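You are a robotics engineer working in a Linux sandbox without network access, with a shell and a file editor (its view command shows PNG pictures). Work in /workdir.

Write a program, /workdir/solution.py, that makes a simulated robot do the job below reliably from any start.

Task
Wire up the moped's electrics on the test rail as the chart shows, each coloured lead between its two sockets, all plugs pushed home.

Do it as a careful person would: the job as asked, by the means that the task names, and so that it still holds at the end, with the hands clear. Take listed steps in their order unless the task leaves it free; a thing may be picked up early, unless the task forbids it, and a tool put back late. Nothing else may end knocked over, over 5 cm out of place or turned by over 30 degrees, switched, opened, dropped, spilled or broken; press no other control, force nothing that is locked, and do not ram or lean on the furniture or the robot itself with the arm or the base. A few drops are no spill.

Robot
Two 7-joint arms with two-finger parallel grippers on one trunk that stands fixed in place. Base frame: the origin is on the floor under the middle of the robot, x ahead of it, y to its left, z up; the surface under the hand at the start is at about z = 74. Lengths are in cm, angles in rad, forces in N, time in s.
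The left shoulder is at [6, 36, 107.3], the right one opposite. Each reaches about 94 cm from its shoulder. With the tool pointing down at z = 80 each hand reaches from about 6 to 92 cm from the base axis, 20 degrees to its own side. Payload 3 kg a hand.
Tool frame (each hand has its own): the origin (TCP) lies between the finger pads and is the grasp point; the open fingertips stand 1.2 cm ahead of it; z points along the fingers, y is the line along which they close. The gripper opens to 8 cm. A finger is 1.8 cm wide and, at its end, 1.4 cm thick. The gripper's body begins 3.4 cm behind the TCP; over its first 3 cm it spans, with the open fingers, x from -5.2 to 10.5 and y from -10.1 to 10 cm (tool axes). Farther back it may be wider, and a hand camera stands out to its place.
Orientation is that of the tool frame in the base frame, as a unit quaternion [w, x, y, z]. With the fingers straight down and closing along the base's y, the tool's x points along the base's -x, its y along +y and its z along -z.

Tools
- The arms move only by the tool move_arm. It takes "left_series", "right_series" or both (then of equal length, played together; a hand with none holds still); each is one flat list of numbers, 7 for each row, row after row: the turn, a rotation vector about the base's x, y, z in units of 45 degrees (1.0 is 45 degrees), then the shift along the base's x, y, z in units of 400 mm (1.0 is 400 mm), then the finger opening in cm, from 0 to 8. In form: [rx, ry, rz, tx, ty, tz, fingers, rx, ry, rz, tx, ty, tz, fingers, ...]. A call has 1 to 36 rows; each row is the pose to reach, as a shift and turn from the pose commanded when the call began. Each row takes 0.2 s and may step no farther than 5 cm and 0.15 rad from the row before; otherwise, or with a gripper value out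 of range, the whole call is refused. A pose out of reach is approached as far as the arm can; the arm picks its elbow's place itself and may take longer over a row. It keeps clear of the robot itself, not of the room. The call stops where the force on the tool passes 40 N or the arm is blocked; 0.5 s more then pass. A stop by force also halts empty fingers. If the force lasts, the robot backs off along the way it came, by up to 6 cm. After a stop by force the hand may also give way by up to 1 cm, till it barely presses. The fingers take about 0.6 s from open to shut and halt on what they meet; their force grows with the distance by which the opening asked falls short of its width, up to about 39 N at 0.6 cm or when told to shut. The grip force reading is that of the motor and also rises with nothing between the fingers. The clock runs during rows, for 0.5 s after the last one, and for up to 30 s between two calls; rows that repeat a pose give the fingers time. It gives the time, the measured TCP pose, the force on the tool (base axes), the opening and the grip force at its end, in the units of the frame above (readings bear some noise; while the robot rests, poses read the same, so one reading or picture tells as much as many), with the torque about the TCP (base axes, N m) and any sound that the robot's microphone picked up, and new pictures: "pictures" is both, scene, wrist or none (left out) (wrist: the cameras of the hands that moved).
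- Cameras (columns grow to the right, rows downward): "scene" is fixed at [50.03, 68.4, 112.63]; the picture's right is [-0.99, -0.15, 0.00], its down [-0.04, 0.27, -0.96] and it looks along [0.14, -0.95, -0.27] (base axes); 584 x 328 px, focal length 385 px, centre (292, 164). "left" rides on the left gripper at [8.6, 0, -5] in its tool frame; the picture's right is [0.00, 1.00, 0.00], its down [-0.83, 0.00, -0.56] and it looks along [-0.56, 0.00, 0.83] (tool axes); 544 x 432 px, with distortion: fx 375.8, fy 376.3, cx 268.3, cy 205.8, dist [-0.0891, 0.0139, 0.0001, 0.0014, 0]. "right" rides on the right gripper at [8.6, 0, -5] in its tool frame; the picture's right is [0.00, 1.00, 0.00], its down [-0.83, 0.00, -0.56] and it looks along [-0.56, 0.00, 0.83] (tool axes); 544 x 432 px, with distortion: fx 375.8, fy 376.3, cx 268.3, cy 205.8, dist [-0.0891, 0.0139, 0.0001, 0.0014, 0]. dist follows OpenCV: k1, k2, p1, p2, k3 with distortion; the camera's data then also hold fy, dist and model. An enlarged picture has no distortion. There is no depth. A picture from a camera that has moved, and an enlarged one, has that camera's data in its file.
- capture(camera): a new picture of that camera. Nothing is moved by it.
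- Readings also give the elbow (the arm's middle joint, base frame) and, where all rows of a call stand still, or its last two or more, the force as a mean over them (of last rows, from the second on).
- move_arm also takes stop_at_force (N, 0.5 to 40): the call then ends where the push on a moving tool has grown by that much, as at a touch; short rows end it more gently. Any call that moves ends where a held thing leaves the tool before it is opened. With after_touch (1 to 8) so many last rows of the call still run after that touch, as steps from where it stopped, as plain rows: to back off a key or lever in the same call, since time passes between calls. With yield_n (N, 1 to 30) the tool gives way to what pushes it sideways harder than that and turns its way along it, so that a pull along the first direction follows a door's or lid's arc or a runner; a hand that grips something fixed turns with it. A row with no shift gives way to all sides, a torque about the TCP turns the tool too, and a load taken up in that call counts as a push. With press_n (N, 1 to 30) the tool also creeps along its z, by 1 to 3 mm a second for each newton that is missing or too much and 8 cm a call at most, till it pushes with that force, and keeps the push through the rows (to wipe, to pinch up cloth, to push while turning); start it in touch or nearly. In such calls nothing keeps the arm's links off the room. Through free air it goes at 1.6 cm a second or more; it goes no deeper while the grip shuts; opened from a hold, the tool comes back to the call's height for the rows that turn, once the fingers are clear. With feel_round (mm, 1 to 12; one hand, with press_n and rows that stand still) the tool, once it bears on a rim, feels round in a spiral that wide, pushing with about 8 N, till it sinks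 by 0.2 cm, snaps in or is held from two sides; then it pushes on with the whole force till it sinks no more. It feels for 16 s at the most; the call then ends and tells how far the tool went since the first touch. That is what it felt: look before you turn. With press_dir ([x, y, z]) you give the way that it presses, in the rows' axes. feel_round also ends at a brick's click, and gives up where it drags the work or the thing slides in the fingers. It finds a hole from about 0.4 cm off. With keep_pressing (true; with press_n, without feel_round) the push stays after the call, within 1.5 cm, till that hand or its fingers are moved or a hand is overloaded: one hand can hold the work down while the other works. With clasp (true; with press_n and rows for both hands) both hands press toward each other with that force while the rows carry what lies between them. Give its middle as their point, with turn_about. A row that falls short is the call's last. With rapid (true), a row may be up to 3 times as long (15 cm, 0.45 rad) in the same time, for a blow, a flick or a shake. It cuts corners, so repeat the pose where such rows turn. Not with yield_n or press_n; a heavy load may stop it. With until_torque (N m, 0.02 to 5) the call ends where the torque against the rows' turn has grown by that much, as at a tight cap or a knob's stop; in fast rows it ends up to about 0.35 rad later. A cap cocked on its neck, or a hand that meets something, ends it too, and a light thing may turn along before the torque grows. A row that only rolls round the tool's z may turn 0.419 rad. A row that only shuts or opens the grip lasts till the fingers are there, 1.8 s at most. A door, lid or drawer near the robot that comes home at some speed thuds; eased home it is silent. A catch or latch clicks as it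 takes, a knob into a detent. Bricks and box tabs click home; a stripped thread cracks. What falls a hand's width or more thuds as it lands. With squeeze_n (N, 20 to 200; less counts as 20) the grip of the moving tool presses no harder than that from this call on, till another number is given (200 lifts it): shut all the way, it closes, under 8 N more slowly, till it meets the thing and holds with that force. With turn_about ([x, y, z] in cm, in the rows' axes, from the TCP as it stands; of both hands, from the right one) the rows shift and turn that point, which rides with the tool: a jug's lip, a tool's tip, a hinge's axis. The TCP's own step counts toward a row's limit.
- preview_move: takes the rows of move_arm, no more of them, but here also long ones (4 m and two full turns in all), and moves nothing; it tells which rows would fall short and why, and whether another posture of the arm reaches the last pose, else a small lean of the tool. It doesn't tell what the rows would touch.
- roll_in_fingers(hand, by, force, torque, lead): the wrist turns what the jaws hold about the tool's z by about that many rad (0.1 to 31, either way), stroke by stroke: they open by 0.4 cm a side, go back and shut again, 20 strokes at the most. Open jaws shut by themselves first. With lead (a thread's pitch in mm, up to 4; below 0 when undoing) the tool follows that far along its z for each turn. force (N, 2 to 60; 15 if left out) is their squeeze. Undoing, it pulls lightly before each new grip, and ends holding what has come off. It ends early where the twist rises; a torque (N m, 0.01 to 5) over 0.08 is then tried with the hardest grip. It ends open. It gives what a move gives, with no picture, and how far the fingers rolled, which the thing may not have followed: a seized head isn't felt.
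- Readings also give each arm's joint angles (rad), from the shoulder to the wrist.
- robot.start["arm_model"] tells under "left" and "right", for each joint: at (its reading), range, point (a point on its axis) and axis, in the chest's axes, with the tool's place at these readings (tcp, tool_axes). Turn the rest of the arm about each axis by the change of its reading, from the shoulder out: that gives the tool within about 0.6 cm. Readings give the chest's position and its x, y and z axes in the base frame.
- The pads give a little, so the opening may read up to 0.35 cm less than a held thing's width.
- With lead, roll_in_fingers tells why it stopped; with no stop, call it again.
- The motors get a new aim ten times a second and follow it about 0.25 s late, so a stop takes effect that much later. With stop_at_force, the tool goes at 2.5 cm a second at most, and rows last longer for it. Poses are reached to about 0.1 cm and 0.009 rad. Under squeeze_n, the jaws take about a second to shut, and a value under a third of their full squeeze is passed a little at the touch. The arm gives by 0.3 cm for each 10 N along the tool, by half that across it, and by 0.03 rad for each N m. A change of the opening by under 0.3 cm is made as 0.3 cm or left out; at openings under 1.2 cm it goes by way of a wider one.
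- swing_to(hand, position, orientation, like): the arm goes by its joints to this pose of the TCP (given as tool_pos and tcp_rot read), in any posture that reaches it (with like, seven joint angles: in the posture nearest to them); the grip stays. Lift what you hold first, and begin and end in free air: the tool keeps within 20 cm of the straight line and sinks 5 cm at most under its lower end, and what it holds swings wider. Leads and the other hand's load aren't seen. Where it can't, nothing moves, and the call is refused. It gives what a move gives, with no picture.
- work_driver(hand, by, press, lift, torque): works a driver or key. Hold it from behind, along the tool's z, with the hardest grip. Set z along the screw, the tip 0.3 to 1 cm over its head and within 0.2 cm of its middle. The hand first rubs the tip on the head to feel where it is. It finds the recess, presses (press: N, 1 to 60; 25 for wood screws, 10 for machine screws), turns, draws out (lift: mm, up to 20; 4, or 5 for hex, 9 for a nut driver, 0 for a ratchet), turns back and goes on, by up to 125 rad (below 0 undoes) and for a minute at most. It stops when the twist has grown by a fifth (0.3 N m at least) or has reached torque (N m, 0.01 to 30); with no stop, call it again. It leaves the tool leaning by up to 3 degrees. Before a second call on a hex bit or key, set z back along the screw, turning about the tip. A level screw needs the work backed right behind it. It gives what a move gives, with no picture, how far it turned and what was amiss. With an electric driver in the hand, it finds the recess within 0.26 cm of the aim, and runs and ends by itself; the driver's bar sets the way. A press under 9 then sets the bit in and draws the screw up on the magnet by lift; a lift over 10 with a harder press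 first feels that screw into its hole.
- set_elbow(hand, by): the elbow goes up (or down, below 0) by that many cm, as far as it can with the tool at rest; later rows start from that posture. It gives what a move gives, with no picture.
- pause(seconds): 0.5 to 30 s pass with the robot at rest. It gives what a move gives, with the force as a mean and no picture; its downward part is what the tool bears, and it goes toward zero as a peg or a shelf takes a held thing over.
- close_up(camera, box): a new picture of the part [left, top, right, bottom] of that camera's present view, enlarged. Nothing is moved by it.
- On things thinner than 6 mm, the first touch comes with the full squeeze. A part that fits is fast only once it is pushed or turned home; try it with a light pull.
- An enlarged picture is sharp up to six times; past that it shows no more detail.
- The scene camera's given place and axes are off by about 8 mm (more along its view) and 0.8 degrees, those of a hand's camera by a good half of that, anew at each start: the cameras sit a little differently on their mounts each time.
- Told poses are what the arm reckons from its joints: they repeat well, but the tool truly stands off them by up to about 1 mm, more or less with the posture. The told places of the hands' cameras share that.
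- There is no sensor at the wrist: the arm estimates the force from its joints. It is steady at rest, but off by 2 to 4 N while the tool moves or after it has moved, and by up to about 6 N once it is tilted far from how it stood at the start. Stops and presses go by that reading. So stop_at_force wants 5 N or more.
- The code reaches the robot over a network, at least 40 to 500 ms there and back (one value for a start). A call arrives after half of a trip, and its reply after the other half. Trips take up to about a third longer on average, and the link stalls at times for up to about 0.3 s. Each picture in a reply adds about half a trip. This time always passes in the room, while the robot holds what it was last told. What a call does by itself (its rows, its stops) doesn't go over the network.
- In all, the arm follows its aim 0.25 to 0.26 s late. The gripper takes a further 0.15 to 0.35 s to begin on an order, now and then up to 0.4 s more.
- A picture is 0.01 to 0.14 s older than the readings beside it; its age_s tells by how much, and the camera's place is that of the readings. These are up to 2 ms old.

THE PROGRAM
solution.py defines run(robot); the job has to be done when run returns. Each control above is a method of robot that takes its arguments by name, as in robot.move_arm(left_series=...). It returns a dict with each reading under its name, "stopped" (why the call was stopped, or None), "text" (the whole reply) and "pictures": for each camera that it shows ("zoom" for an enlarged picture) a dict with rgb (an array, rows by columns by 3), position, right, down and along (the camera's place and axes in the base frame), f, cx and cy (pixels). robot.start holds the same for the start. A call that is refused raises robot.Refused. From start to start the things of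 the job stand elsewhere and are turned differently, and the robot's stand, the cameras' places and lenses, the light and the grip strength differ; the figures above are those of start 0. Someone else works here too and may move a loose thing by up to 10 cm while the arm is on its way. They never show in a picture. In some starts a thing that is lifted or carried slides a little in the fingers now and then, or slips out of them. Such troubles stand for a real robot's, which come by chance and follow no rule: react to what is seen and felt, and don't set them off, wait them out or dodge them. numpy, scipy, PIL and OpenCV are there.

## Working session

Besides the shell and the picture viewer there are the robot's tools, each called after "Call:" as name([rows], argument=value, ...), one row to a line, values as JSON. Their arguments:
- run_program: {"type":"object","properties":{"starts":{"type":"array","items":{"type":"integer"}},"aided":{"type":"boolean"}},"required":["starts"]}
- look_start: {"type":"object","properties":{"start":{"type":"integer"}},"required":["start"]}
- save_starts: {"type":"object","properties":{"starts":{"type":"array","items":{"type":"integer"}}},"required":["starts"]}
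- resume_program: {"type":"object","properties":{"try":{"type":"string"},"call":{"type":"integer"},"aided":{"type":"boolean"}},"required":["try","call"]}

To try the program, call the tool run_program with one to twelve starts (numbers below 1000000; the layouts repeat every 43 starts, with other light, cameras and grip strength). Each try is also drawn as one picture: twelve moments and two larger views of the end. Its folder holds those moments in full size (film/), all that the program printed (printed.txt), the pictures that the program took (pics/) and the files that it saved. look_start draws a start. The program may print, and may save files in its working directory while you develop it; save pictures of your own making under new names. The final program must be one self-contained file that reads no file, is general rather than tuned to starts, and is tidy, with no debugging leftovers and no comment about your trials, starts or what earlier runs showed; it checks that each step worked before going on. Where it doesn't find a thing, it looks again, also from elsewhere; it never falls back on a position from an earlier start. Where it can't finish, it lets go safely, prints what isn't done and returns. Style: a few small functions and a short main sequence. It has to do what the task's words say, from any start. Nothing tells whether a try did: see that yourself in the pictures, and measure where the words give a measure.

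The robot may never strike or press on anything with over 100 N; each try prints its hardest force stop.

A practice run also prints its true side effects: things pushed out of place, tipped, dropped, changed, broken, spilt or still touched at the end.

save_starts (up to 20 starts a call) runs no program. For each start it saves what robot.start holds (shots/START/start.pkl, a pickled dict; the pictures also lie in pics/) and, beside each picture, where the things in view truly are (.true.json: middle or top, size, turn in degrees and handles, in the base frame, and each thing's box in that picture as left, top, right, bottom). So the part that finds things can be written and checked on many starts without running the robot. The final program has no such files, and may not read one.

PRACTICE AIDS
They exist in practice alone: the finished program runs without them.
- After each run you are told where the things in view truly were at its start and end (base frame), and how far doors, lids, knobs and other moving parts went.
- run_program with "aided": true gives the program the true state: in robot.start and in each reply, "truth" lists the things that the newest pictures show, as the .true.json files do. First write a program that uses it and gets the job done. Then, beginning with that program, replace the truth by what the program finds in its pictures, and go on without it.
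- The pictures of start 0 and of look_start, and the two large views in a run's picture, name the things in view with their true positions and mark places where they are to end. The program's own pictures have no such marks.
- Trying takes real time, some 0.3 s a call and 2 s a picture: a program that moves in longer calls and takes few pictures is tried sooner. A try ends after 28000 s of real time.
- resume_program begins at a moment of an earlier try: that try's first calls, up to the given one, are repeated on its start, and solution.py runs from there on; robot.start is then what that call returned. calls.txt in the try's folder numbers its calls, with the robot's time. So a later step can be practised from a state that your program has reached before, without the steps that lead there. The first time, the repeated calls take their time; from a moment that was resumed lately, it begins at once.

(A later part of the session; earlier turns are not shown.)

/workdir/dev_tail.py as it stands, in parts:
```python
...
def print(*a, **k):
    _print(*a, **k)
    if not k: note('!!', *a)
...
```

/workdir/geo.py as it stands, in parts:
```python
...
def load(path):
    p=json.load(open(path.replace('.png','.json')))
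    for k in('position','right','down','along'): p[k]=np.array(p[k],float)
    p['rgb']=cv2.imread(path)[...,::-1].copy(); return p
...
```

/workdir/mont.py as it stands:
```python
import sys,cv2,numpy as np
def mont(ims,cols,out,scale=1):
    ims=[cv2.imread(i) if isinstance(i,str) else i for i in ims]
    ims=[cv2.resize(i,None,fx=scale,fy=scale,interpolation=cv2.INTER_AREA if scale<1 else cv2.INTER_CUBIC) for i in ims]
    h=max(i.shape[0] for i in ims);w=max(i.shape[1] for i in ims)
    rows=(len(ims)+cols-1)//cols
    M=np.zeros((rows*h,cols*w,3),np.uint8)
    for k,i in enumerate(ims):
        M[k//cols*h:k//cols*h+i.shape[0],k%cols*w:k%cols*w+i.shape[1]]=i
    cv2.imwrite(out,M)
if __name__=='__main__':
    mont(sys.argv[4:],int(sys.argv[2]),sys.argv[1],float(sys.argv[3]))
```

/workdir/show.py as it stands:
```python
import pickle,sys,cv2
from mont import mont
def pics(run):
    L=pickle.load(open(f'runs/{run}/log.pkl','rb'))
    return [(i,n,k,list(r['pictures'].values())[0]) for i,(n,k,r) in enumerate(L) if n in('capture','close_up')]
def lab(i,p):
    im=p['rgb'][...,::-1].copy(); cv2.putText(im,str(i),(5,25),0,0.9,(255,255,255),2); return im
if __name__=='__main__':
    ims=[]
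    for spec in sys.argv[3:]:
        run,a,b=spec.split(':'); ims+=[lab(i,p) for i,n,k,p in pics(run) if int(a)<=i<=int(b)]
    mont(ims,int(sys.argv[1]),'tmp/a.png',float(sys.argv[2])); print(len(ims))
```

```bash
cd /workdir && cat > lg.py <<'E'
import sys,pickle,numpy as np
np.set_printoptions(precision=2,suppress=True,linewidth=200)
for spec in sys.argv[1:]:
    run,a,b=spec.split(':'); L=pickle.load(open(f'runs/{run}/log.pkl','rb'))
    for i in range(int(a),int(b)+1):
        n,k,r=L[i]
        if n!='move_arm': print(i,n, r['text'][:200].replace('\n',' ') if n=='preview_move' else ''); continue
        s='left' if 'left_series' in k else 'right'; ser=np.array(k[s+'_series'])
        print(i,s[0],len(ser)//7,'d',ser[-4:-1]*40,'o%.1f'%ser[-1],{x:y for x,y in k.items() if x in('stop_at_force','press_n')} or '','->',np.array(r[s+'_tool_pos']),'F',np.array(r[s+'_force']),'w',r[s+'_grip_width'],r[s+'_grip_force'],'STOP' if r['stopped'] else '','snap' if 'snap' in r['text'] else '', np.array(r[s+'_joint angles']).round(1) if len(sys.argv[0]) and __import__('os').environ.get('J') else '')
E
python3 lg.py 012_start0:240:262; grep -n 'find_held' runs/012_start0/notes.txt | sed -n 7p;  python3 lg.py 012_start2:297:306 012_start20:362:376
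```

```text
240 r 7 d [-3.14 11.6   0.  ] o0.0  -> [ 62.52 -17.78  82.03] F [-1.7 -2.2 -1.9] w 1.12 39.3   
241 r 4 d [ 7.59 -0.01 -0.01] o0.0  -> [ 70.13 -17.79  81.98] F [-4.9 -2.9 -1.2] w 1.12 38.5   
242 r 4 d [-0.01 -0.01 -4.59] o0.0  -> [ 70.13 -17.84  77.43] F [-2.1 -4.8 -0.3] w 1.12 39.2   
243 close_up 
244 r 2 d [0.96 0.01 1.59] o0.0  -> [ 71.02 -17.78  78.98] F [-3.4 -2.4 -2.5] w 1.12 39.0   
245 r 7 d [ 1.82 -0.01  0.01] o0.0 {'stop_at_force': 12} -> [ 72.3  -17.75  78.93] F [-2.8 -0.9 -1.4] w 1.12 39.1 STOP  
246 r 10 d [0. 0. 0.] o0.0 {'press_n': 28} -> [ 72.38 -17.77  78.97] F [-28.8  -2.4   3.8] w 1.12 39.1   
247 r 1 d [-0.6 -0.   0. ] o0.0  -> [ 72.38 -17.77  78.97] F [-11.   -0.6  -0.4] w 1.12 39.1   
248 r 1 d [0. 0. 0.] o2.4  -> [ 72.38 -17.77  78.97] F [-2.6 -0.9 -1.3] w 2.41 0.0   
249 r 2 d [-2.28  0.01  5.55] o2.4 {'stop_at_force': 14} -> [ 70.45 -17.89  84.56] F [-2.9 -1.3 -2.7] w 2.41 0.0   
250 r 3 d [1.27 0.09 3.37] o2.4  -> [ 71.66 -17.79  87.88] F [-0.6 -2.3 -2.2] w 2.41 0.1   
251 close_up 
252 r 3 d [-1.76 -0.01 -5.52] o2.4  -> [ 69.94 -17.75  82.47] F [-2.3 -2.8 -1.3] w 2.41 0.1   
253 r 7 d [-0.   -0.02 -4.03] o2.4 {'stop_at_force': 8} -> [ 69.94 -17.8   78.35] F [-2.5 -1.5  0. ] w 2.41 0.1   
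254 r 1 d [0. 0. 0.] o0.0  -> [ 69.95 -17.79  78.37] F [-2.3 -1.8  0.2] w 0.46 39.3   
255 r 10 d [0. 0. 0.] o0.0 {'press_n': 28} -> [ 69.96 -17.76  78.38] F [-26.9  -4.6   6. ] w 0.46 39.2   
256 r 1 d [-0.6 -0.   0. ] o0.0  -> [ 69.95 -17.77  78.38] F [-8.4 -1.   1.5] w 0.46 39.1   
257 r 1 d [0. 0. 0.] o2.4  -> [ 69.95 -17.78  78.37] F [-3.  -1.3 -0.1] w 2.38 0.1   
258 r 2 d [-2.16  0.01  5.6 ] o2.4 {'stop_at_force': 14} -> [ 68.   -17.77  84.02] F [-1.1 -0.3 -1.2] w 2.38 0.1   
259 r 3 d [ 3.72 -0.03  3.91] o2.4  -> [ 71.72 -17.82  87.91] F [-0.4  0.2  0.1] w 2.38 0.1   
260 close_up 
261 r 3 d [-1.76  0.01 -5.53] o2.4  -> [ 69.99 -17.81  82.37] F [-2.3 -1.  -0.1] w 2.38 0.1   
262 r 7 d [-0.01  0.   -3.99] o2.4 {'stop_at_force': 8} -> [ 69.98 -17.83  78.37] F [-1.4 -0.1 -1.1] w 2.38 0.1   
65:[244 422s] find_held_plug  -> white(70.4,-17.9,0d,p-1.5,m0.99) [-0.2  -0.07 -0.23]
297 l 6 d [ 1.79 -0.01  0.01] o0.0 {'stop_at_force': 12} -> [71.52 -2.62 78.73] F [ 1.4  2.8 -0.5] w 1.17 40.8 STOP  
298 l 10 d [0. 0. 0.] o0.0 {'press_n': 28} -> [72.5  -2.62 78.49] F [-25.9  12.6   2. ] w 1.13 41.1   
299 l 1 d [-0.6  0.   0. ] o0.0  -> [72.5  -2.61 78.49] F [-6.9  5.8 -1.9] w 1.13 41.2   
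300 l 1 d [0. 0. 0.] o2.4  -> [72.5  -2.61 78.5 ] F [ 1.4  3.3 -0.7] w 2.34 0.0   
301 l 2 d [-2.06 -0.05  5.64] o2.4 {'stop_at_force': 14} -> [70.7  -2.67 84.35] F [ 3.2  2.4 -2.2] w 2.34 0.1   
302 l 3 d [0.96 0.07 3.57] o2.4  -> [71.71 -2.58 87.99] F [ 1.7  1.4 -1.2] w 2.34 0.1   
303 close_up 
304 l 3 d [-1.88 -0.01 -5.57] o2.4  -> [69.76 -2.7  82.37] F [1.3 1.4 1.1] w 2.34 0.1   
305 l 7 d [ 0.01  0.04 -4.  ] o2.4 {'stop_at_force': 8} -> [69.81 -2.65 78.41] F [0.1 4.3 0. ] w 2.34 0.1   
306 l 1 d [0. 0. 0.] o0.0  -> [69.79 -2.56 78.38] F [-0.2  5.9  1. ] w 0.43 40.8   
362 r 7 d [ 1.81 -0.    0.02] o0.0 {'stop_at_force': 12} -> [ 72.19 -18.15  78.87] F [-0.5 -2.   0.4] w 1.19 28.3 STOP  
363 r 10 d [0. 0. 0.] o0.0 {'press_n': 28} -> [ 73.02 -18.15  78.82] F [-27.6  -2.1   4.9] w 1.19 28.0   
364 r 1 d [-0.6  0.   0. ] o0.0  -> [ 73.02 -18.15  78.82] F [-9.6 -0.7  3.1] w 1.19 28.2   
365 r 1 d [0. 0. 0.] o2.4  -> [ 73.01 -18.16  78.81] F [-2.1 -0.8  1.6] w 2.38 0.1   
366 r 2 d [-2.33  0.01  5.53] o2.4 {'stop_at_force': 14} -> [ 70.82 -18.23  84.33] F [ 1.6 -0.4 -1.4] w 2.38 0.0   
367 r 3 d [ 1.16 -0.03  3.73] o2.4  -> [ 71.99 -18.22  88.11] F [ 0.3 -1.  -1.1] w 2.38 0.0   
368 close_up 
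369 r 3 d [-1.62 -0.01 -5.56] o2.4  -> [ 70.4  -18.22  82.61] F [ 0.  -1.  -0.1] w 2.38 0.0   
370 r 7 d [-0.01 -0.01 -4.04] o2.4 {'stop_at_force': 8} -> [ 70.39 -18.23  78.54] F [-1.3  0.4  3.3] w 2.38 0.0   
371 r 1 d [0. 0. 0.] o0.0  -> [ 70.37 -18.21  78.5 ] F [-1.9  0.2  3.4] w 0.59 28.0   
372 r 10 d [0. 0. 0.] o0.0 {'press_n': 28} -> [ 70.69 -18.11  78.47] F [-27.4  -1.1   7.6] w 0.59 27.9  snap 
373 r 1 d [-0.6  0.   0. ] o0.0  -> [ 70.69 -18.11  78.47] F [-10.4   0.1   4.1] w 0.59 27.7   
374 r 1 d [0. 0. 0.] o2.4  -> [ 70.69 -18.11  78.48] F [-1.4  0.1  2.5] w 2.4 0.2   
375 r 2 d [-2.17  0.    5.59] o2.4 {'stop_at_force': 14} -> [ 68.78 -18.28  84.06] F [ 0.5 -0.3 -0.3] w 2.4 0.1   
376 r 3 d [3.2  0.02 4.  ] o2.4  -> [ 71.95 -18.2   88.1 ] F [-0.8 -0.4 -3.4] w 2.4 0.1   
```

```bash
cd /workdir && python3 - <<'E'
from show import *
import numpy as np
ims=[]
for run,ids in [('012_start0',[243,251,-1]),('012_start2',[295,303,-1]),('012_start20',[360,368,377])]:
    P=pics(run); D={i:p for i,n,k,p in P}
    for i in ids:
        if i==-1: i={'012_start0':[j for j in D if j>575][7],'012_start2':[j for j in D if j>1068][6]}[run]
        im=lab(i,D[i]); im=np.clip(im*1.6,0,255).astype(np.uint8); ims.append(cv2.resize(im[60:380,112:432],(400,400)))
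mont(ims,3,'tmp/a.png',0.9)
E
grep -n -B3 -A3 'NOSNAP\|snap False,False' runs/012_start2/notes.txt | head -8 | cut -c1-150; python3 lg.py 012_start2:290:296
```

```text
74-[283 511s] plan_grip  -> (0.44 2.40) 
75-[291 526s] close_on  -> None w 1.17 dz 0.02
76-[296 534s] find_held_plug  -> green(70.4,-2.7,-0d,p1.3,m0.95) [-0.   -0.02  0.05]
77:[300 541s] press moved 0.98 snap False,False
78-[300 541s] insert (left green 5) -> None [-0.14 -0.01 -0.3 ] F[-6.9  5.8 -1.9]
79-[304 547s] find_gap  -> 0.54 5
80-[307 552s] close_on  -> None w 0.43 dz 0.00
81:[309 555s] press moved 0.02 snap False,False
290 l 1 d [0. 0. 0.] o0.0  -> [59.   12.92 75.47] F [0.7 1.7 0.8] w 1.17 41.4   
291 l 4 d [0.   0.   6.55] o0.0 {'stop_at_force': 12} -> [58.99 12.99 81.96] F [ 0.2  2.3 -1.2] w 1.17 41.1   
292 l 8 d [ -0.02 -15.51   0.  ] o0.0  -> [59.03 -2.5  81.99] F [ 1.1  2.7 -0.3] w 1.17 41.2   
293 l 6 d [11.02 -0.05  0.  ] o0.0  -> [70.06 -2.57 81.95] F [-0.1  1.8  0.1] w 1.17 41.3   
294 l 4 d [-0.01 -0.01 -4.59] o0.0  -> [69.95 -2.67 77.36] F [ 1.5  3.4 -0.5] w 1.17 40.8   
295 close_up 
296 l 2 d [ 0.85 -0.03  1.33] o0.0  -> [70.89 -2.63 78.68] F [ 0.4  1.7 -1.2] w 1.17 41.0   Traceback (most recent call last):
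  File "<stdin>", line 7, in <module>
IndexError: list index out of range
```

View /workdir/tmp/a.png

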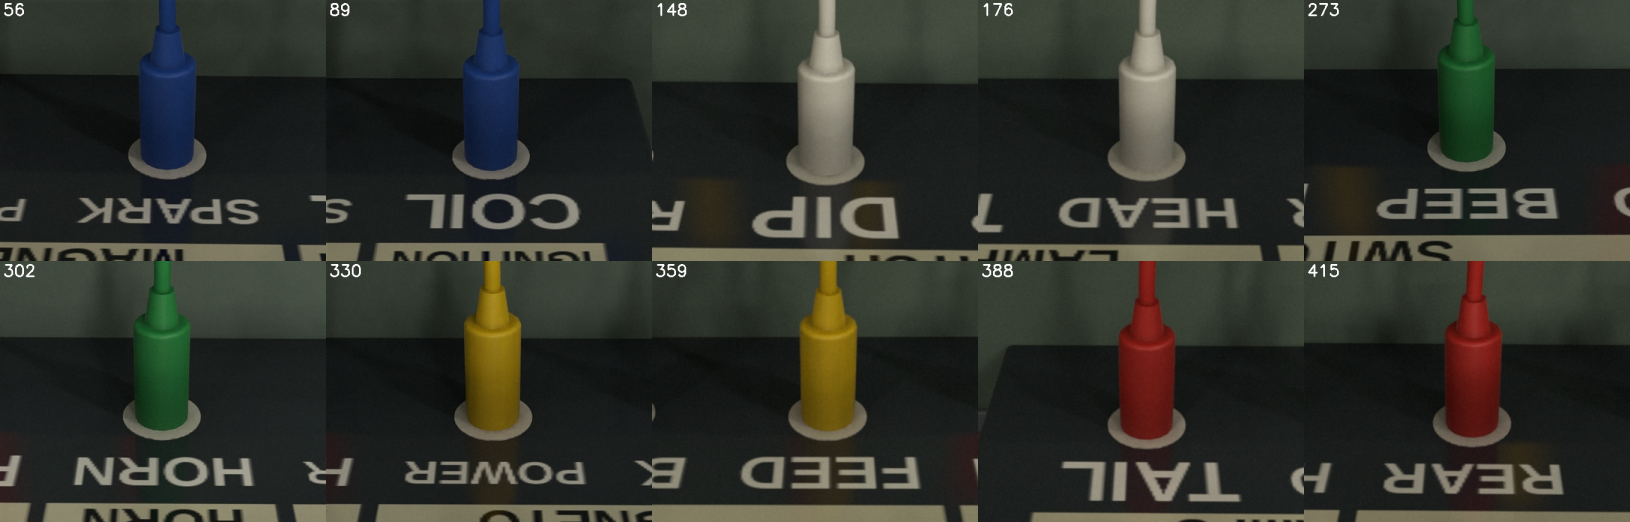

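```bash
cd /workdir && ls && cat build.sh && wc -l src/*.py && cat src/00_head.py src/10_view.py src/20_arm.py
```

```text
build.sh
bv.py
dev_log.py
dev_tail.py
ed.py
geo.py
lg.py
lib_explore.py
mont.py
old
ov.py
pics
prog.py
runs
shots
show.py
sm.py
solution.py
src
start0
t1.py
t10.py
t11.py
t12.py
t13.py
t2.py
t3.py
t4.py
t5.py
t6.py
t7.py
t8.py
t9.py
tmp
truth.py
v1.py
#!/bin/sh
cd /workdir; cat src/*.py > prog.py; if [ "$1" = final ]; then cp prog.py solution.py; else cat prog.py dev_tail.py > solution.py; fi; python3 -c "import solution"
   74 src/00_head.py
   39 src/10_view.py
  106 src/20_arm.py
   88 src/30_rail.py
   27 src/35_survey.py
  115 src/40_plugs.py
  155 src/50_bench.py
  181 src/60_steps.py
   94 src/70_main.py
  879 total
"""Wires the moped's test rail: five leads, ten plugs, each pushed home into the socket that the chart gives it.

The hands' cameras are first calibrated on the rail's sockets. Then, step by step, the bench is looked over and either
a plug is put in, or a lead is towed to free ground because it is in the way or its plug cannot be taken cleanly.
"""
from collections import Counter
from contextlib import contextmanager

import cv2
import numpy as np
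from scipy.ndimage import map_coordinates
from scipy.optimize import least_squares
from scipy.spatial.transform import Rotation

# The rail's sockets from left to right, and the wiring chart.
SOCKETS = ["COIL", "SPARK", "POWER", "HORN", "FEED", "BEEP", "DIP", "REAR", "HEAD", "TAIL"]
CHART = {"green": ("BEEP", "HORN"), "white": ("DIP", "HEAD"), "blue": ("SPARK", "COIL"),
         "yellow": ("POWER", "FEED"), "red": ("REAR", "TAIL")}
WIRING = {colour: sorted(SOCKETS.index(name) for name in names) for colour, names in CHART.items()}

# Tints against the bench top: log(red / green), log(blue / green). White is told by its brightness.
TINTS = {"blue": (-0.38, 0.77), "green": (-0.71, -0.45), "red": (1.29, 0.03), "yellow": (0.31, -1.33)}

# The work, in cm.
TABLE_Z = 74.0
SOCKET_Z, SOCKET_PITCH, RING_RADIUS = TABLE_Z + 4.0, 5.2, 0.95
BODY_RADIUS, BODY_HALF, PIN_LENGTH, SLEEVE_LENGTH = 0.64, 1.3, 1.3, 0.8
LYING_Z = TABLE_Z + BODY_RADIUS
LEAD_LENGTH, LOOP_DEPTH = 40, 21  # from plug to plug; how far out from the rail a plugged-in lead lies

# The hand, in cm in the tool frame.
CAMERA_AT, CAMERA_ALONG = np.array([8.6, 0, -5]), np.array([-0.56, 0, 0.83])
HAND_CORNERS = np.array([[x, side * y, z] for side in (1, -1) for x, y, z in
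                         [(-2.2, 10.2, -3.4), (2.2, 10.2, -3.4), (-5.3, 4, -4.5), (10.5, 4.5, -4), (8, 7, -25)]])
FINGER_THICKNESS = 1.4
SHOULDERS, LEAST_REACH = np.array([[6, 36, 107.3], [6, -36, 107.3]]), 33  # base frame
FINGER_ROW, FINGER_BOX = 315, [168, 264, 368, 424]  # where the fingers show in a hand's picture
MIDDLE_BOX = [132, 98, 404, 314]

# How the hand works.
TILT = np.radians(22)  # with a plug: keeps the gripper off the rail, and its camera off the bench
GRIP_Z, GRIP_BACK = TABLE_Z + 1.45, 0.5  # the TCP at a plug: its height, and how far behind the body's middle
PINCH_Z, CARRY_Z, SAFE_Z = TABLE_Z + 1.2, TABLE_Z + 8, TABLE_Z + 18
OPENING, PUSH_FORCE = 2.4, 28
MOST_STEPS = 45
UP = np.array([0.0, 0.0, 1.0])


class Trouble(Exception):
    """A step did not work out."""


def heading(yaw):
    return np.array([np.cos(yaw), np.sin(yaw), 0.0])


def hand_turn(yaw, tilt):
    """Fingers down, then tipped toward the heading yaw by tilt; the camera is behind them."""
    return Rotation.from_euler("z", yaw) * Rotation.from_euler("y", np.pi - tilt)


def wrap(angle):
    return (angle + np.pi) % (2 * np.pi) - np.pi


def at_height(point, z):
    return np.array([point[0], point[1], z])


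def apart(a, b):
    """The distance in plan."""
    return np.linalg.norm((a - b)[..., :2], axis=-1)


# ---------------------------------------------------------------- cameras and arms

class View:
    """A picture with its camera; mount is the camera's shift and turn from its told place."""

    def __init__(self, picture, mount=np.zeros(6)):
        self.picture, self.rgb = picture, picture["rgb"]
        axes = np.array([picture["right"], picture["down"], picture["along"]], float).T
        self.eye = np.array(picture["position"], float) + axes @ mount[:3]
        self.axes = axes @ Rotation.from_rotvec(mount[3:]).as_matrix()
        self.focal = np.array([picture["f"], picture.get("fy", picture["f"])])
        self.centre = np.array([picture["cx"], picture["cy"]]) - 0.5
        self.dist = np.array(picture.get("dist", np.zeros(5)), float)

    def depth(self, points):
        return (np.asarray(points) - self.eye) @ self.axes[:, 2]

    def pixels(self, points):
        local = (np.asarray(points) - self.eye) @ self.axes
        flat = np.clip(local[..., :2] / np.maximum(local[..., 2:], 0.1), -1.3, 1.3)
        x, y = flat[..., 0], flat[..., 1]
        r2, (k1, k2, p1, p2, k3) = x * x + y * y, self.dist
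        gain = 1 + r2 * (k1 + r2 * (k2 + r2 * k3))
        bent = np.stack([x * gain + 2 * p1 * x * y + p2 * (r2 + 2 * x * x),
                         y * gain + 2 * p2 * x * y + p1 * (r2 + 2 * y * y)], -1)
        return bent * self.focal + self.centre

    def shows(self, points, margin=0):
        pixels = self.pixels(points)
        return np.all((pixels >= margin) & (pixels <= np.array(self.rgb.shape[1::-1]) - 1 - margin), -1)

    def on_plane(self, pixels, z):
        """The points at height z that are seen at these pixels."""
        matrix = np.array([[self.focal[0], 0, self.centre[0]], [0, self.focal[1], self.centre[1]], [0, 0, 1]])
        flat = cv2.undistortPoints(np.array(pixels, float).reshape(-1, 1, 2), matrix, self.dist).reshape(-1, 2)
        rays = np.c_[flat, np.ones(len(flat))] @ self.axes.T
        return self.eye + rays * ((z - self.eye[2]) / np.minimum(rays[:, 2:], -1e-3))


class Arm:
    """One arm with its camera. aim and aim_turn are the pose that it was last told."""

    def __init__(self, robot, side):
        self.robot, self.side, self.sign = robot, side, 1 if side == "left" else -1
        self.mount, self.rail, self.opening = np.zeros(6), None, 8.0
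        self.read(robot.start)
        self.aim, self.aim_turn = self.position, self.turn

    def read(self, reply):
        w, x, y, z = reply[self.side + "_tcp_rot"]
        self.position, self.turn = np.array(reply[self.side + "_tool_pos"]), Rotation.from_quat([x, y, z, w])
        self.force, self.width = np.array(reply[self.side + "_force"]), reply[self.side + "_grip_width"]
        self.stopped, self.snapped = reply["stopped"], "snap" in reply["text"]

    def series(self, poses, step=None):
        """The rows of move_arm through these poses (position, turn); without step, one long row for each."""
        rows, here, facing = [], self.aim, self.aim_turn
        for position, turn in poses:
            twist = (turn * facing.inv()).as_rotvec()
            count = int(max(np.linalg.norm(position - here) / step, np.linalg.norm(twist) / 0.14)) + 1 if step else 1
            for part in np.arange(1, count + 1) / count:
                turned = Rotation.from_rotvec(twist * part) * facing * self.aim_turn.inv()
                shift = here + (position - here) * part - self.aim
                rows += [*(turned.as_rotvec() / (np.pi / 4)), *(shift / 40), self.opening]
            here, facing = position, turn
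        return [float(value) for value in rows]

    def reaches(self, poses):
        reply = self.robot.preview_move(**{self.side + "_series": self.series(poses)})
        return "fall short" not in reply["text"]

    def move(self, position=None, turn=None, opening=None, step=4.0, **options):
        """Goes straight to the pose; tells whether it got there without a stop."""
        pose = (self.aim if position is None else np.array(position, float), self.aim_turn if turn is None else turn)
        self.opening = self.opening if opening is None else opening
        while True:
            rows = self.series([pose], step)
            self.read(self.robot.move_arm(**{self.side + "_series": rows[:7 * 36]}, **options))
            last = np.array(rows[:7 * 36][-7:])
            if self.stopped:
                self.aim, self.aim_turn = self.position, self.turn
                return False
            self.aim = self.aim + 40 * last[3:6]
            self.aim_turn = Rotation.from_rotvec(last[:3] * np.pi / 4) * self.aim_turn
            if len(rows) <= 7 * 36:
                return True

    def travel(self, position, turn=None, opening=None, step=4.0, slack=1.5, **options):
        """A move that has to arrive, to within slack."""
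        arrived = self.move(position, turn, opening, step, **options)
        miss, twist = self.position - self.aim, (self.turn * self.aim_turn.inv()).as_rotvec()
        self.aim = self.aim + miss * (0.4 if np.linalg.norm(miss) < 0.2 else 1)
        self.aim_turn = Rotation.from_rotvec(twist * (0.4 if np.linalg.norm(twist) < 0.012 else 1)) * self.aim_turn
        if not arrived or max(np.linalg.norm(miss), 10 * np.linalg.norm(twist)) > slack:
            raise Trouble(f"the {self.side} hand did not get to its place ({self.stopped or 'it fell short'})")

    def press(self, direction):
        """Pushes on firmly, then takes most of the push off again; tells whether something snapped in."""
        rows = self.series([(self.aim, self.aim_turn)] * 10)
        self.read(self.robot.move_arm(**{self.side + "_series": rows}, press_n=PUSH_FORCE, press_dir=list(direction)))
        self.aim, self.aim_turn, snapped = self.position, self.turn, self.snapped
        if not self.stopped:
            self.move(self.aim - 0.6 * direction)
        return snapped

    def look(self, box=None):
        if box is None:
            return View(self.robot.capture(camera=self.side)["pictures"][self.side], self.mount)
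        return View(self.robot.close_up(camera=self.side, box=box)["pictures"]["zoom"], self.mount)

    def look_at(self, point, distance, yaw, tilt, box=None):
        """Takes a picture with the point in its middle."""
        turn = hand_turn(yaw, tilt)
        self.travel(point - turn.apply(CAMERA_AT + distance * CAMERA_ALONG), turn, OPENING, slack=20)
        return self.look(box)

    def let_go(self):
        """Opens and rises gently; a cable that hangs on a finger is shed by opening wider."""
        for opening in (4.5, 6.0, 8.0):
            if self.position[2] > SAFE_Z - 1:
                return
            low = self.aim
            self.move(opening=opening)
            if not self.move(at_height(low, SAFE_Z), stop_at_force=12):
                self.move((low + self.aim) / 2)

    def park(self):
        place = np.array([46, 46 * self.sign, 108])
        if np.linalg.norm(self.position - place) > 1:
            if self.position[2] < SAFE_Z - 1:
                self.travel(at_height(self.aim, SAFE_Z))
            self.travel(place, hand_turn(0, 0), slack=20)


def arm_for(arms, poses):
    """The nearer arm that reaches the poses, or None; the other one is parked."""
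    y = np.mean([position[1] for position, _ in (poses[0], poses[-1])])
    near, far = sorted(arms, key=lambda arm: -arm.sign * y)
    for arm, other in [(near, far), (far, near)]:
        other.park()
        if arm.reaches(poses):
            return arm
    return None
```

```bash
cd /workdir && cat src/30_rail.py src/35_survey.py src/40_plugs.py
```

```text
# ---------------------------------------------------------------- the rail

class Rail:
    """The row of sockets: its middle, and the heading in which plugs go in."""

    def __init__(self, middle, yaw):
        self.middle, self.yaw = np.array(middle, float), yaw
        self.inward, self.leftward = heading(yaw), heading(yaw + np.pi / 2)
        self.sockets = self.middle + np.outer(4.5 - np.arange(10), self.leftward) * SOCKET_PITCH

    def place(self, out, left, z):
        """The point so far out from the face and so far left of the middle, at height z."""
        return (self.middle - out * self.inward + left * self.leftward) * [1, 1, 0] + z * UP

    def out(self, points):
        return (self.middle - points) @ self.inward

    def left(self, points):
        return (points - self.middle) @ self.leftward


def find_rings(view):
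    """The middles (pixels) of the light rings round free sockets."""
    grey = cv2.GaussianBlur(view.rgb.astype(np.float32).mean(2), (0, 0), 0.7)
    grey = cv2.resize(grey, None, fx=2, fy=2, interpolation=cv2.INTER_CUBIC)
    found = []
    for level in np.geomspace(25, 200, 14):
        outlines, family = cv2.findContours((grey > level).astype(np.uint8), cv2.RETR_CCOMP, cv2.CHAIN_APPROX_NONE)
        for outline, (_, _, child, parent) in zip(outlines, family[0] if outlines else []):
            if parent >= 0 or child < 0 or not 40 < len(outline) < 900:
                continue
            centre, size, angle = cv2.fitEllipse(outline)
            c, s = np.cos(np.radians(angle)), np.sin(np.radians(angle))
            to_unit = np.array([[c, -s], [s, c]]) * 2 / np.maximum(size, 1)
            rim = np.linalg.norm((outline[:, 0] - centre) @ to_unit, axis=1)
            holes = [outlines[k][:, 0] for k in np.flatnonzero(family[0][:, 3] == family[0][child, 3])]
            hole = np.linalg.norm((max(holes, key=len) - centre) @ to_unit, axis=1)
            pixel = (np.array(centre) - 0.5) / 2
            width = max(size) / 4 * view.depth(view.on_plane(pixel, SOCKET_Z)[0]) / view.focal[0]
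            if rim.std() < 0.012 + 0.6 / min(size) and hole.max() < 0.62 and hole.std() < 0.09 \
                    and 0.75 < width / RING_RADIUS < 1.4:
                found.append(pixel)
    rings = []
    for pixel in found:
        same = [other for other in found if np.hypot(*(other - pixel)) < 2.5]
        if len(same) > 1 and all(np.hypot(*(ring - pixel)) > 5 for ring in rings):
            rings.append(np.median(same, axis=0))
    return np.array(rings).reshape(-1, 2)


def rail_through(points):
    """The rail whose sockets best match these points, or None unless both end sockets are among them."""
    best, most = None, 6
    for first in points:
        for last in points:
            span = first - last
            if span[1] > 0 and abs(np.linalg.norm(span) / (9 * SOCKET_PITCH) - 1) < 0.05:
                row = first - np.outer(np.arange(10) / 9, span)
                count = np.sum(np.linalg.norm(row[:, None] - points, axis=2).min(1) < 0.7)
                if count > most:
                    best, most = Rail((first + last) / 2, np.arctan2(-span[0], span[1])), count
    return best


def match_rings(view, rail, within):
    """Pairs (socket number, pixel) for the rings seen within so many cm of a socket."""
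    pairs = []
    for pixel in find_rings(view):
        gaps = np.linalg.norm(view.pixels(rail.sockets) - pixel, axis=1) * view.depth(rail.sockets) / view.focal[0]
        if gaps.min() < within:
            pairs.append((int(gaps.argmin()), pixel))
    return pairs


def calibrate(views, rail):
    """Fits the rail and the camera's mount to the rings in views from several sides."""
    seen = [(view, match_rings(view, rail, 1.5)) for view in views]
    seen = [(view, [k for k, _ in pairs], np.array([p for _, p in pairs])) for view, pairs in seen if len(pairs) > 1]

    def misses(x):
        sockets = Rail(x[:3], x[3]).sockets
        rings = [(View(view.picture, x[4:]).pixels(sockets[ks]) - pixels).ravel() / 0.4 for view, ks, pixels in seen]
        return np.concatenate(rings + [[(x[2] - SOCKET_Z) / 0.05], x[4:7] / 0.4, x[7:] / 0.008])

    x = least_squares(misses, np.r_[rail.middle, rail.yaw, np.zeros(6)], loss="soft_l1", f_scale=2).x
    return Rail(x[:3], x[3]), x[4:]


def find_rail(arm):
    """Looks for the row of sockets, from one place after another."""
    points = np.zeros((0, 3))
    for x, y, z in [(76, 0, 48), (76, 15, 38), (76, -15, 38), (70, 0, 55), (84, 0, 50)]:
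        view = arm.look_at(np.array([x, y, SOCKET_Z]), z, 0, np.radians(20))
        for part in [view, arm.look([0, 100, 290, 330]), arm.look([254, 100, 544, 330])]:
            rings = find_rings(part)
            points = np.r_[points, part.on_plane(rings, SOCKET_Z)] if len(rings) else points
            rail = rail_through(points)
            if rail is not None:
                return rail
    raise Trouble("the rail's sockets were not found")


def survey(arm, rail):
    """Views this arm's half of the rail from several sides, and calibrates its camera on it."""
    stations, views = [(0, 30, 0, 20), (4, 24, -35, 20), (8, 27, 0, -5), (14, 24, 35, 20), (14, 20, 0, 25)], []
    for farther in (0, 4, -3):
        views += [arm.look_at(rail.place(0, left * arm.sign, SOCKET_Z), distance + farther,
                              rail.yaw + np.radians(yaw) * arm.sign, np.radians(tilt))
                  for left, distance, yaw, tilt in stations]
        if sum(len(match_rings(view, rail, 1.5)) > 1 for view in views) >= 4:
            arm.rail, arm.mount = calibrate(views, rail)
            return
    raise Trouble(f"the {arm.side} camera does not show the sockets well enough")


# ---------------------------------------------------------------- plugs in pictures

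class Plug:
    """The middle of a plug's body, and the way that its pin points."""

    def __init__(self, colour, centre, yaw, pitch=0.0, match=0.0):
        self.colour, self.centre, self.yaw, self.pitch, self.match = colour, np.array(centre), yaw, pitch, match
        self.axis = heading(yaw) * np.cos(pitch) + UP * np.sin(pitch)
        self.side = heading(yaw + np.pi / 2)

    def at(self, along):
        return self.centre + along * self.axis

    def circle(self, along, radius):
        angles = np.linspace(0, 2 * np.pi, 24, endpoint=False)[:, None]
        return self.at(along) + radius * (np.cos(angles) * self.side + np.sin(angles) * np.cross(self.axis, self.side))

    def outside(self, view, pixels, rear, front):
        """How many pixels these lie outside the outline of the part between two circles (along, radius)."""
        corners = view.pixels(np.r_[self.circle(*rear), self.circle(*front)])
        hull = corners[cv2.convexHull(corners.astype(np.float32), returnPoints=False)[:, 0]]
        edges = np.roll(hull, -1, 0) - hull
        normals = np.c_[edges[:, 1], -edges[:, 0]] / np.linalg.norm(edges, axis=1, keepdims=True)
        return (pixels @ normals.T - (hull * normals).sum(1)).max(1)


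def colour_shares(view, rail):
    """For each lead's colour, a picture of how much of each pixel has it (0 to 1)."""
    out, left = np.mgrid[1:45:0.5, -35:35:0.5].reshape(2, -1, 1)
    points = rail.place(out, left, TABLE_Z)
    columns, rows = view.pixels(points[view.shows(points)]).round().astype(int).T
    bench = np.median(view.rgb[rows, columns], axis=0).astype(np.float32) + 3
    ratio = (cv2.GaussianBlur(view.rgb.astype(np.float32), (0, 0), 0.8) + 3) / bench
    tint = np.log(ratio[..., ::2] / ratio[..., 1:2])
    shares = {}
    for colour, (a, b) in TINTS.items():
        along = (tint[..., 0] * a + tint[..., 1] * b) / (a * a + b * b)
        across = np.abs(tint[..., 0] * b - tint[..., 1] * a) / (a * a + b * b)
        shares[colour] = np.clip((along - 0.15) / 0.7, 0, 1) * (across < 0.55 * along)
    light = ratio.min(2)
    around = cv2.medianBlur(np.clip(light[::4, ::4] * 80, 0, 255).astype(np.uint8), 31) / 80
    around = np.maximum(cv2.resize(around, light.shape[::-1]), 0.6)
    shares["white"] = np.clip((light / around - 1.15) / 0.6, 0, 1) * (np.linalg.norm(tint - 0.08, axis=2) < 0.3)
    return {colour: share.astype(np.float32) for colour, share in shares.items()}


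def fit_lying_plug(view, shares, guess):
    """Fits the outline of a plug that lies on the bench to its colour in a picture."""
    scale = view.focal[0] / view.depth(guess.centre)
    stride = int(scale / 14) + 1
    pixels = np.mgrid[:view.rgb.shape[1]:stride, :view.rgb.shape[0]:stride].reshape(2, -1).T
    pixels = pixels[np.abs(pixels - view.pixels(guess.centre)).max(1) < 4 * scale]
    pixels = pixels[guess.outside(view, pixels, (-2.4, 1.15), (2.0, 1.15)) < 0]
    there = {colour: share[pixels[:, 1], pixels[:, 0]] for colour, share in shares.items()}
    seen = there.pop(guess.colour)
    uncovered = np.max(list(there.values()), 0) < np.maximum(seen, 0.25)
    pixels, seen = pixels[uncovered], seen[uncovered]
    parts = [((-BODY_HALF, BODY_RADIUS), (BODY_HALF, BODY_RADIUS)),
             ((-BODY_HALF - SLEEVE_LENGTH, 0.28), (-BODY_HALF, 0.38)), ((-3.2, 0.19), (-BODY_HALF, 0.19))]

    def posed(x):
        return Plug(guess.colour, at_height(guess.centre[:2] + x[:2], LYING_Z), wrap(guess.yaw + x[2]))

    def drawn(plug):
        outside = np.min([plug.outside(view, pixels, *part) for part in parts], 0)
        return 0.5 - 0.5 * np.tanh(outside / (0.7 + 0.02 * scale))

    if len(seen) < 50:
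        return posed(np.zeros(3))
    plug = posed(least_squares(lambda x: drawn(posed(x)) - seen, np.zeros(3),
                               x_scale=0.2, xtol=1e-3, ftol=1e-3, max_nfev=20).x)
    plug.match = 1 - np.abs(drawn(plug) - seen).sum() / max(drawn(plug).sum(), 1)
    return plug


def find_circle(view, rail, centres, radius, degrees):
    """Of these centres, the one whose circle, facing out from the rail, is best outlined on black at these angles."""
    light = np.log(cv2.GaussianBlur(view.rgb.astype(np.float32), (0, 0), 1.5).max(2) + 5)
    spokes = np.outer(np.cos(np.radians(degrees)), rail.leftward) + np.outer(np.sin(np.radians(degrees)), UP)
    inner, outer = [map_coordinates(light, view.pixels(centres[:, None] + r * spokes).T[::-1], order=1, mode="nearest")
                    for r in (radius - 0.04, radius + 0.04)]
    scores = np.tanh((inner - outer) / 0.4).mean(0)
    return centres[scores.argmax()], scores.max()


def find_hole(view, rail, socket, degrees):
    """Where this picture shows the socket, by the edge of its ring."""
    shifts = np.mgrid[-0.4:0.41:0.02, -0.4:0.41:0.02].reshape(2, -1).T @ [rail.leftward, UP]
    hole, score = find_circle(view, rail, rail.sockets[socket] + shifts, RING_RADIUS, degrees)
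    return hole if score > 0.8 else rail.sockets[socket]


def find_gap(view, rail, colour, socket):
    """How far the plug in this socket stands out from home, by its shoulder; None if no such plug is there."""
    hole, outs = find_hole(view, rail, socket, np.arange(-10, 191, 10)), np.arange(1.2, 4.6, 0.02)
    flanks = hole - outs[:, None, None] * rail.inward + np.outer([0.5, -0.5], rail.leftward) - 0.3 * UP
    share = map_coordinates(colour_shares(view, rail)[colour], view.pixels(flanks).T[::-1], order=1).mean(0)
    if share[outs < 2 * BODY_HALF].mean() < 0.2:
        return None
    return outs[np.cumsum(share - 0.5 * share[outs < 2 * BODY_HALF].mean()).argmax()] - 2 * BODY_HALF


def find_held_plug(view, rail, expected):
    """The plug between the fingers, seen from behind: by the rims of its rear and its front."""
    ray = expected.at(-BODY_HALF) - view.eye
    shifts = np.mgrid[-0.8:0.81:0.1, -0.36:0.37:0.02, -0.7:0.71:0.02].reshape(3, -1).T
    rears = expected.at(-BODY_HALF) + shifts @ [ray / np.linalg.norm(ray), rail.leftward, UP]
    rear, rear_score = find_circle(view, rail, rears, BODY_RADIUS, np.r_[-60:21:10, 160:241:10])
    pitches = np.radians(np.arange(-12, 25, 0.25))[:, None]
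    fronts = rear + 2 * BODY_HALF * (np.cos(pitches) * rail.inward + np.sin(pitches) * UP)
    front, front_score = find_circle(view, rail, fronts, BODY_RADIUS, np.arange(50, 131, 10))
    pitch = np.arcsin((front - rear)[2] / (2 * BODY_HALF))
    return Plug(expected.colour, (rear + front) / 2, rail.yaw, pitch, min(rear_score, front_score))
```

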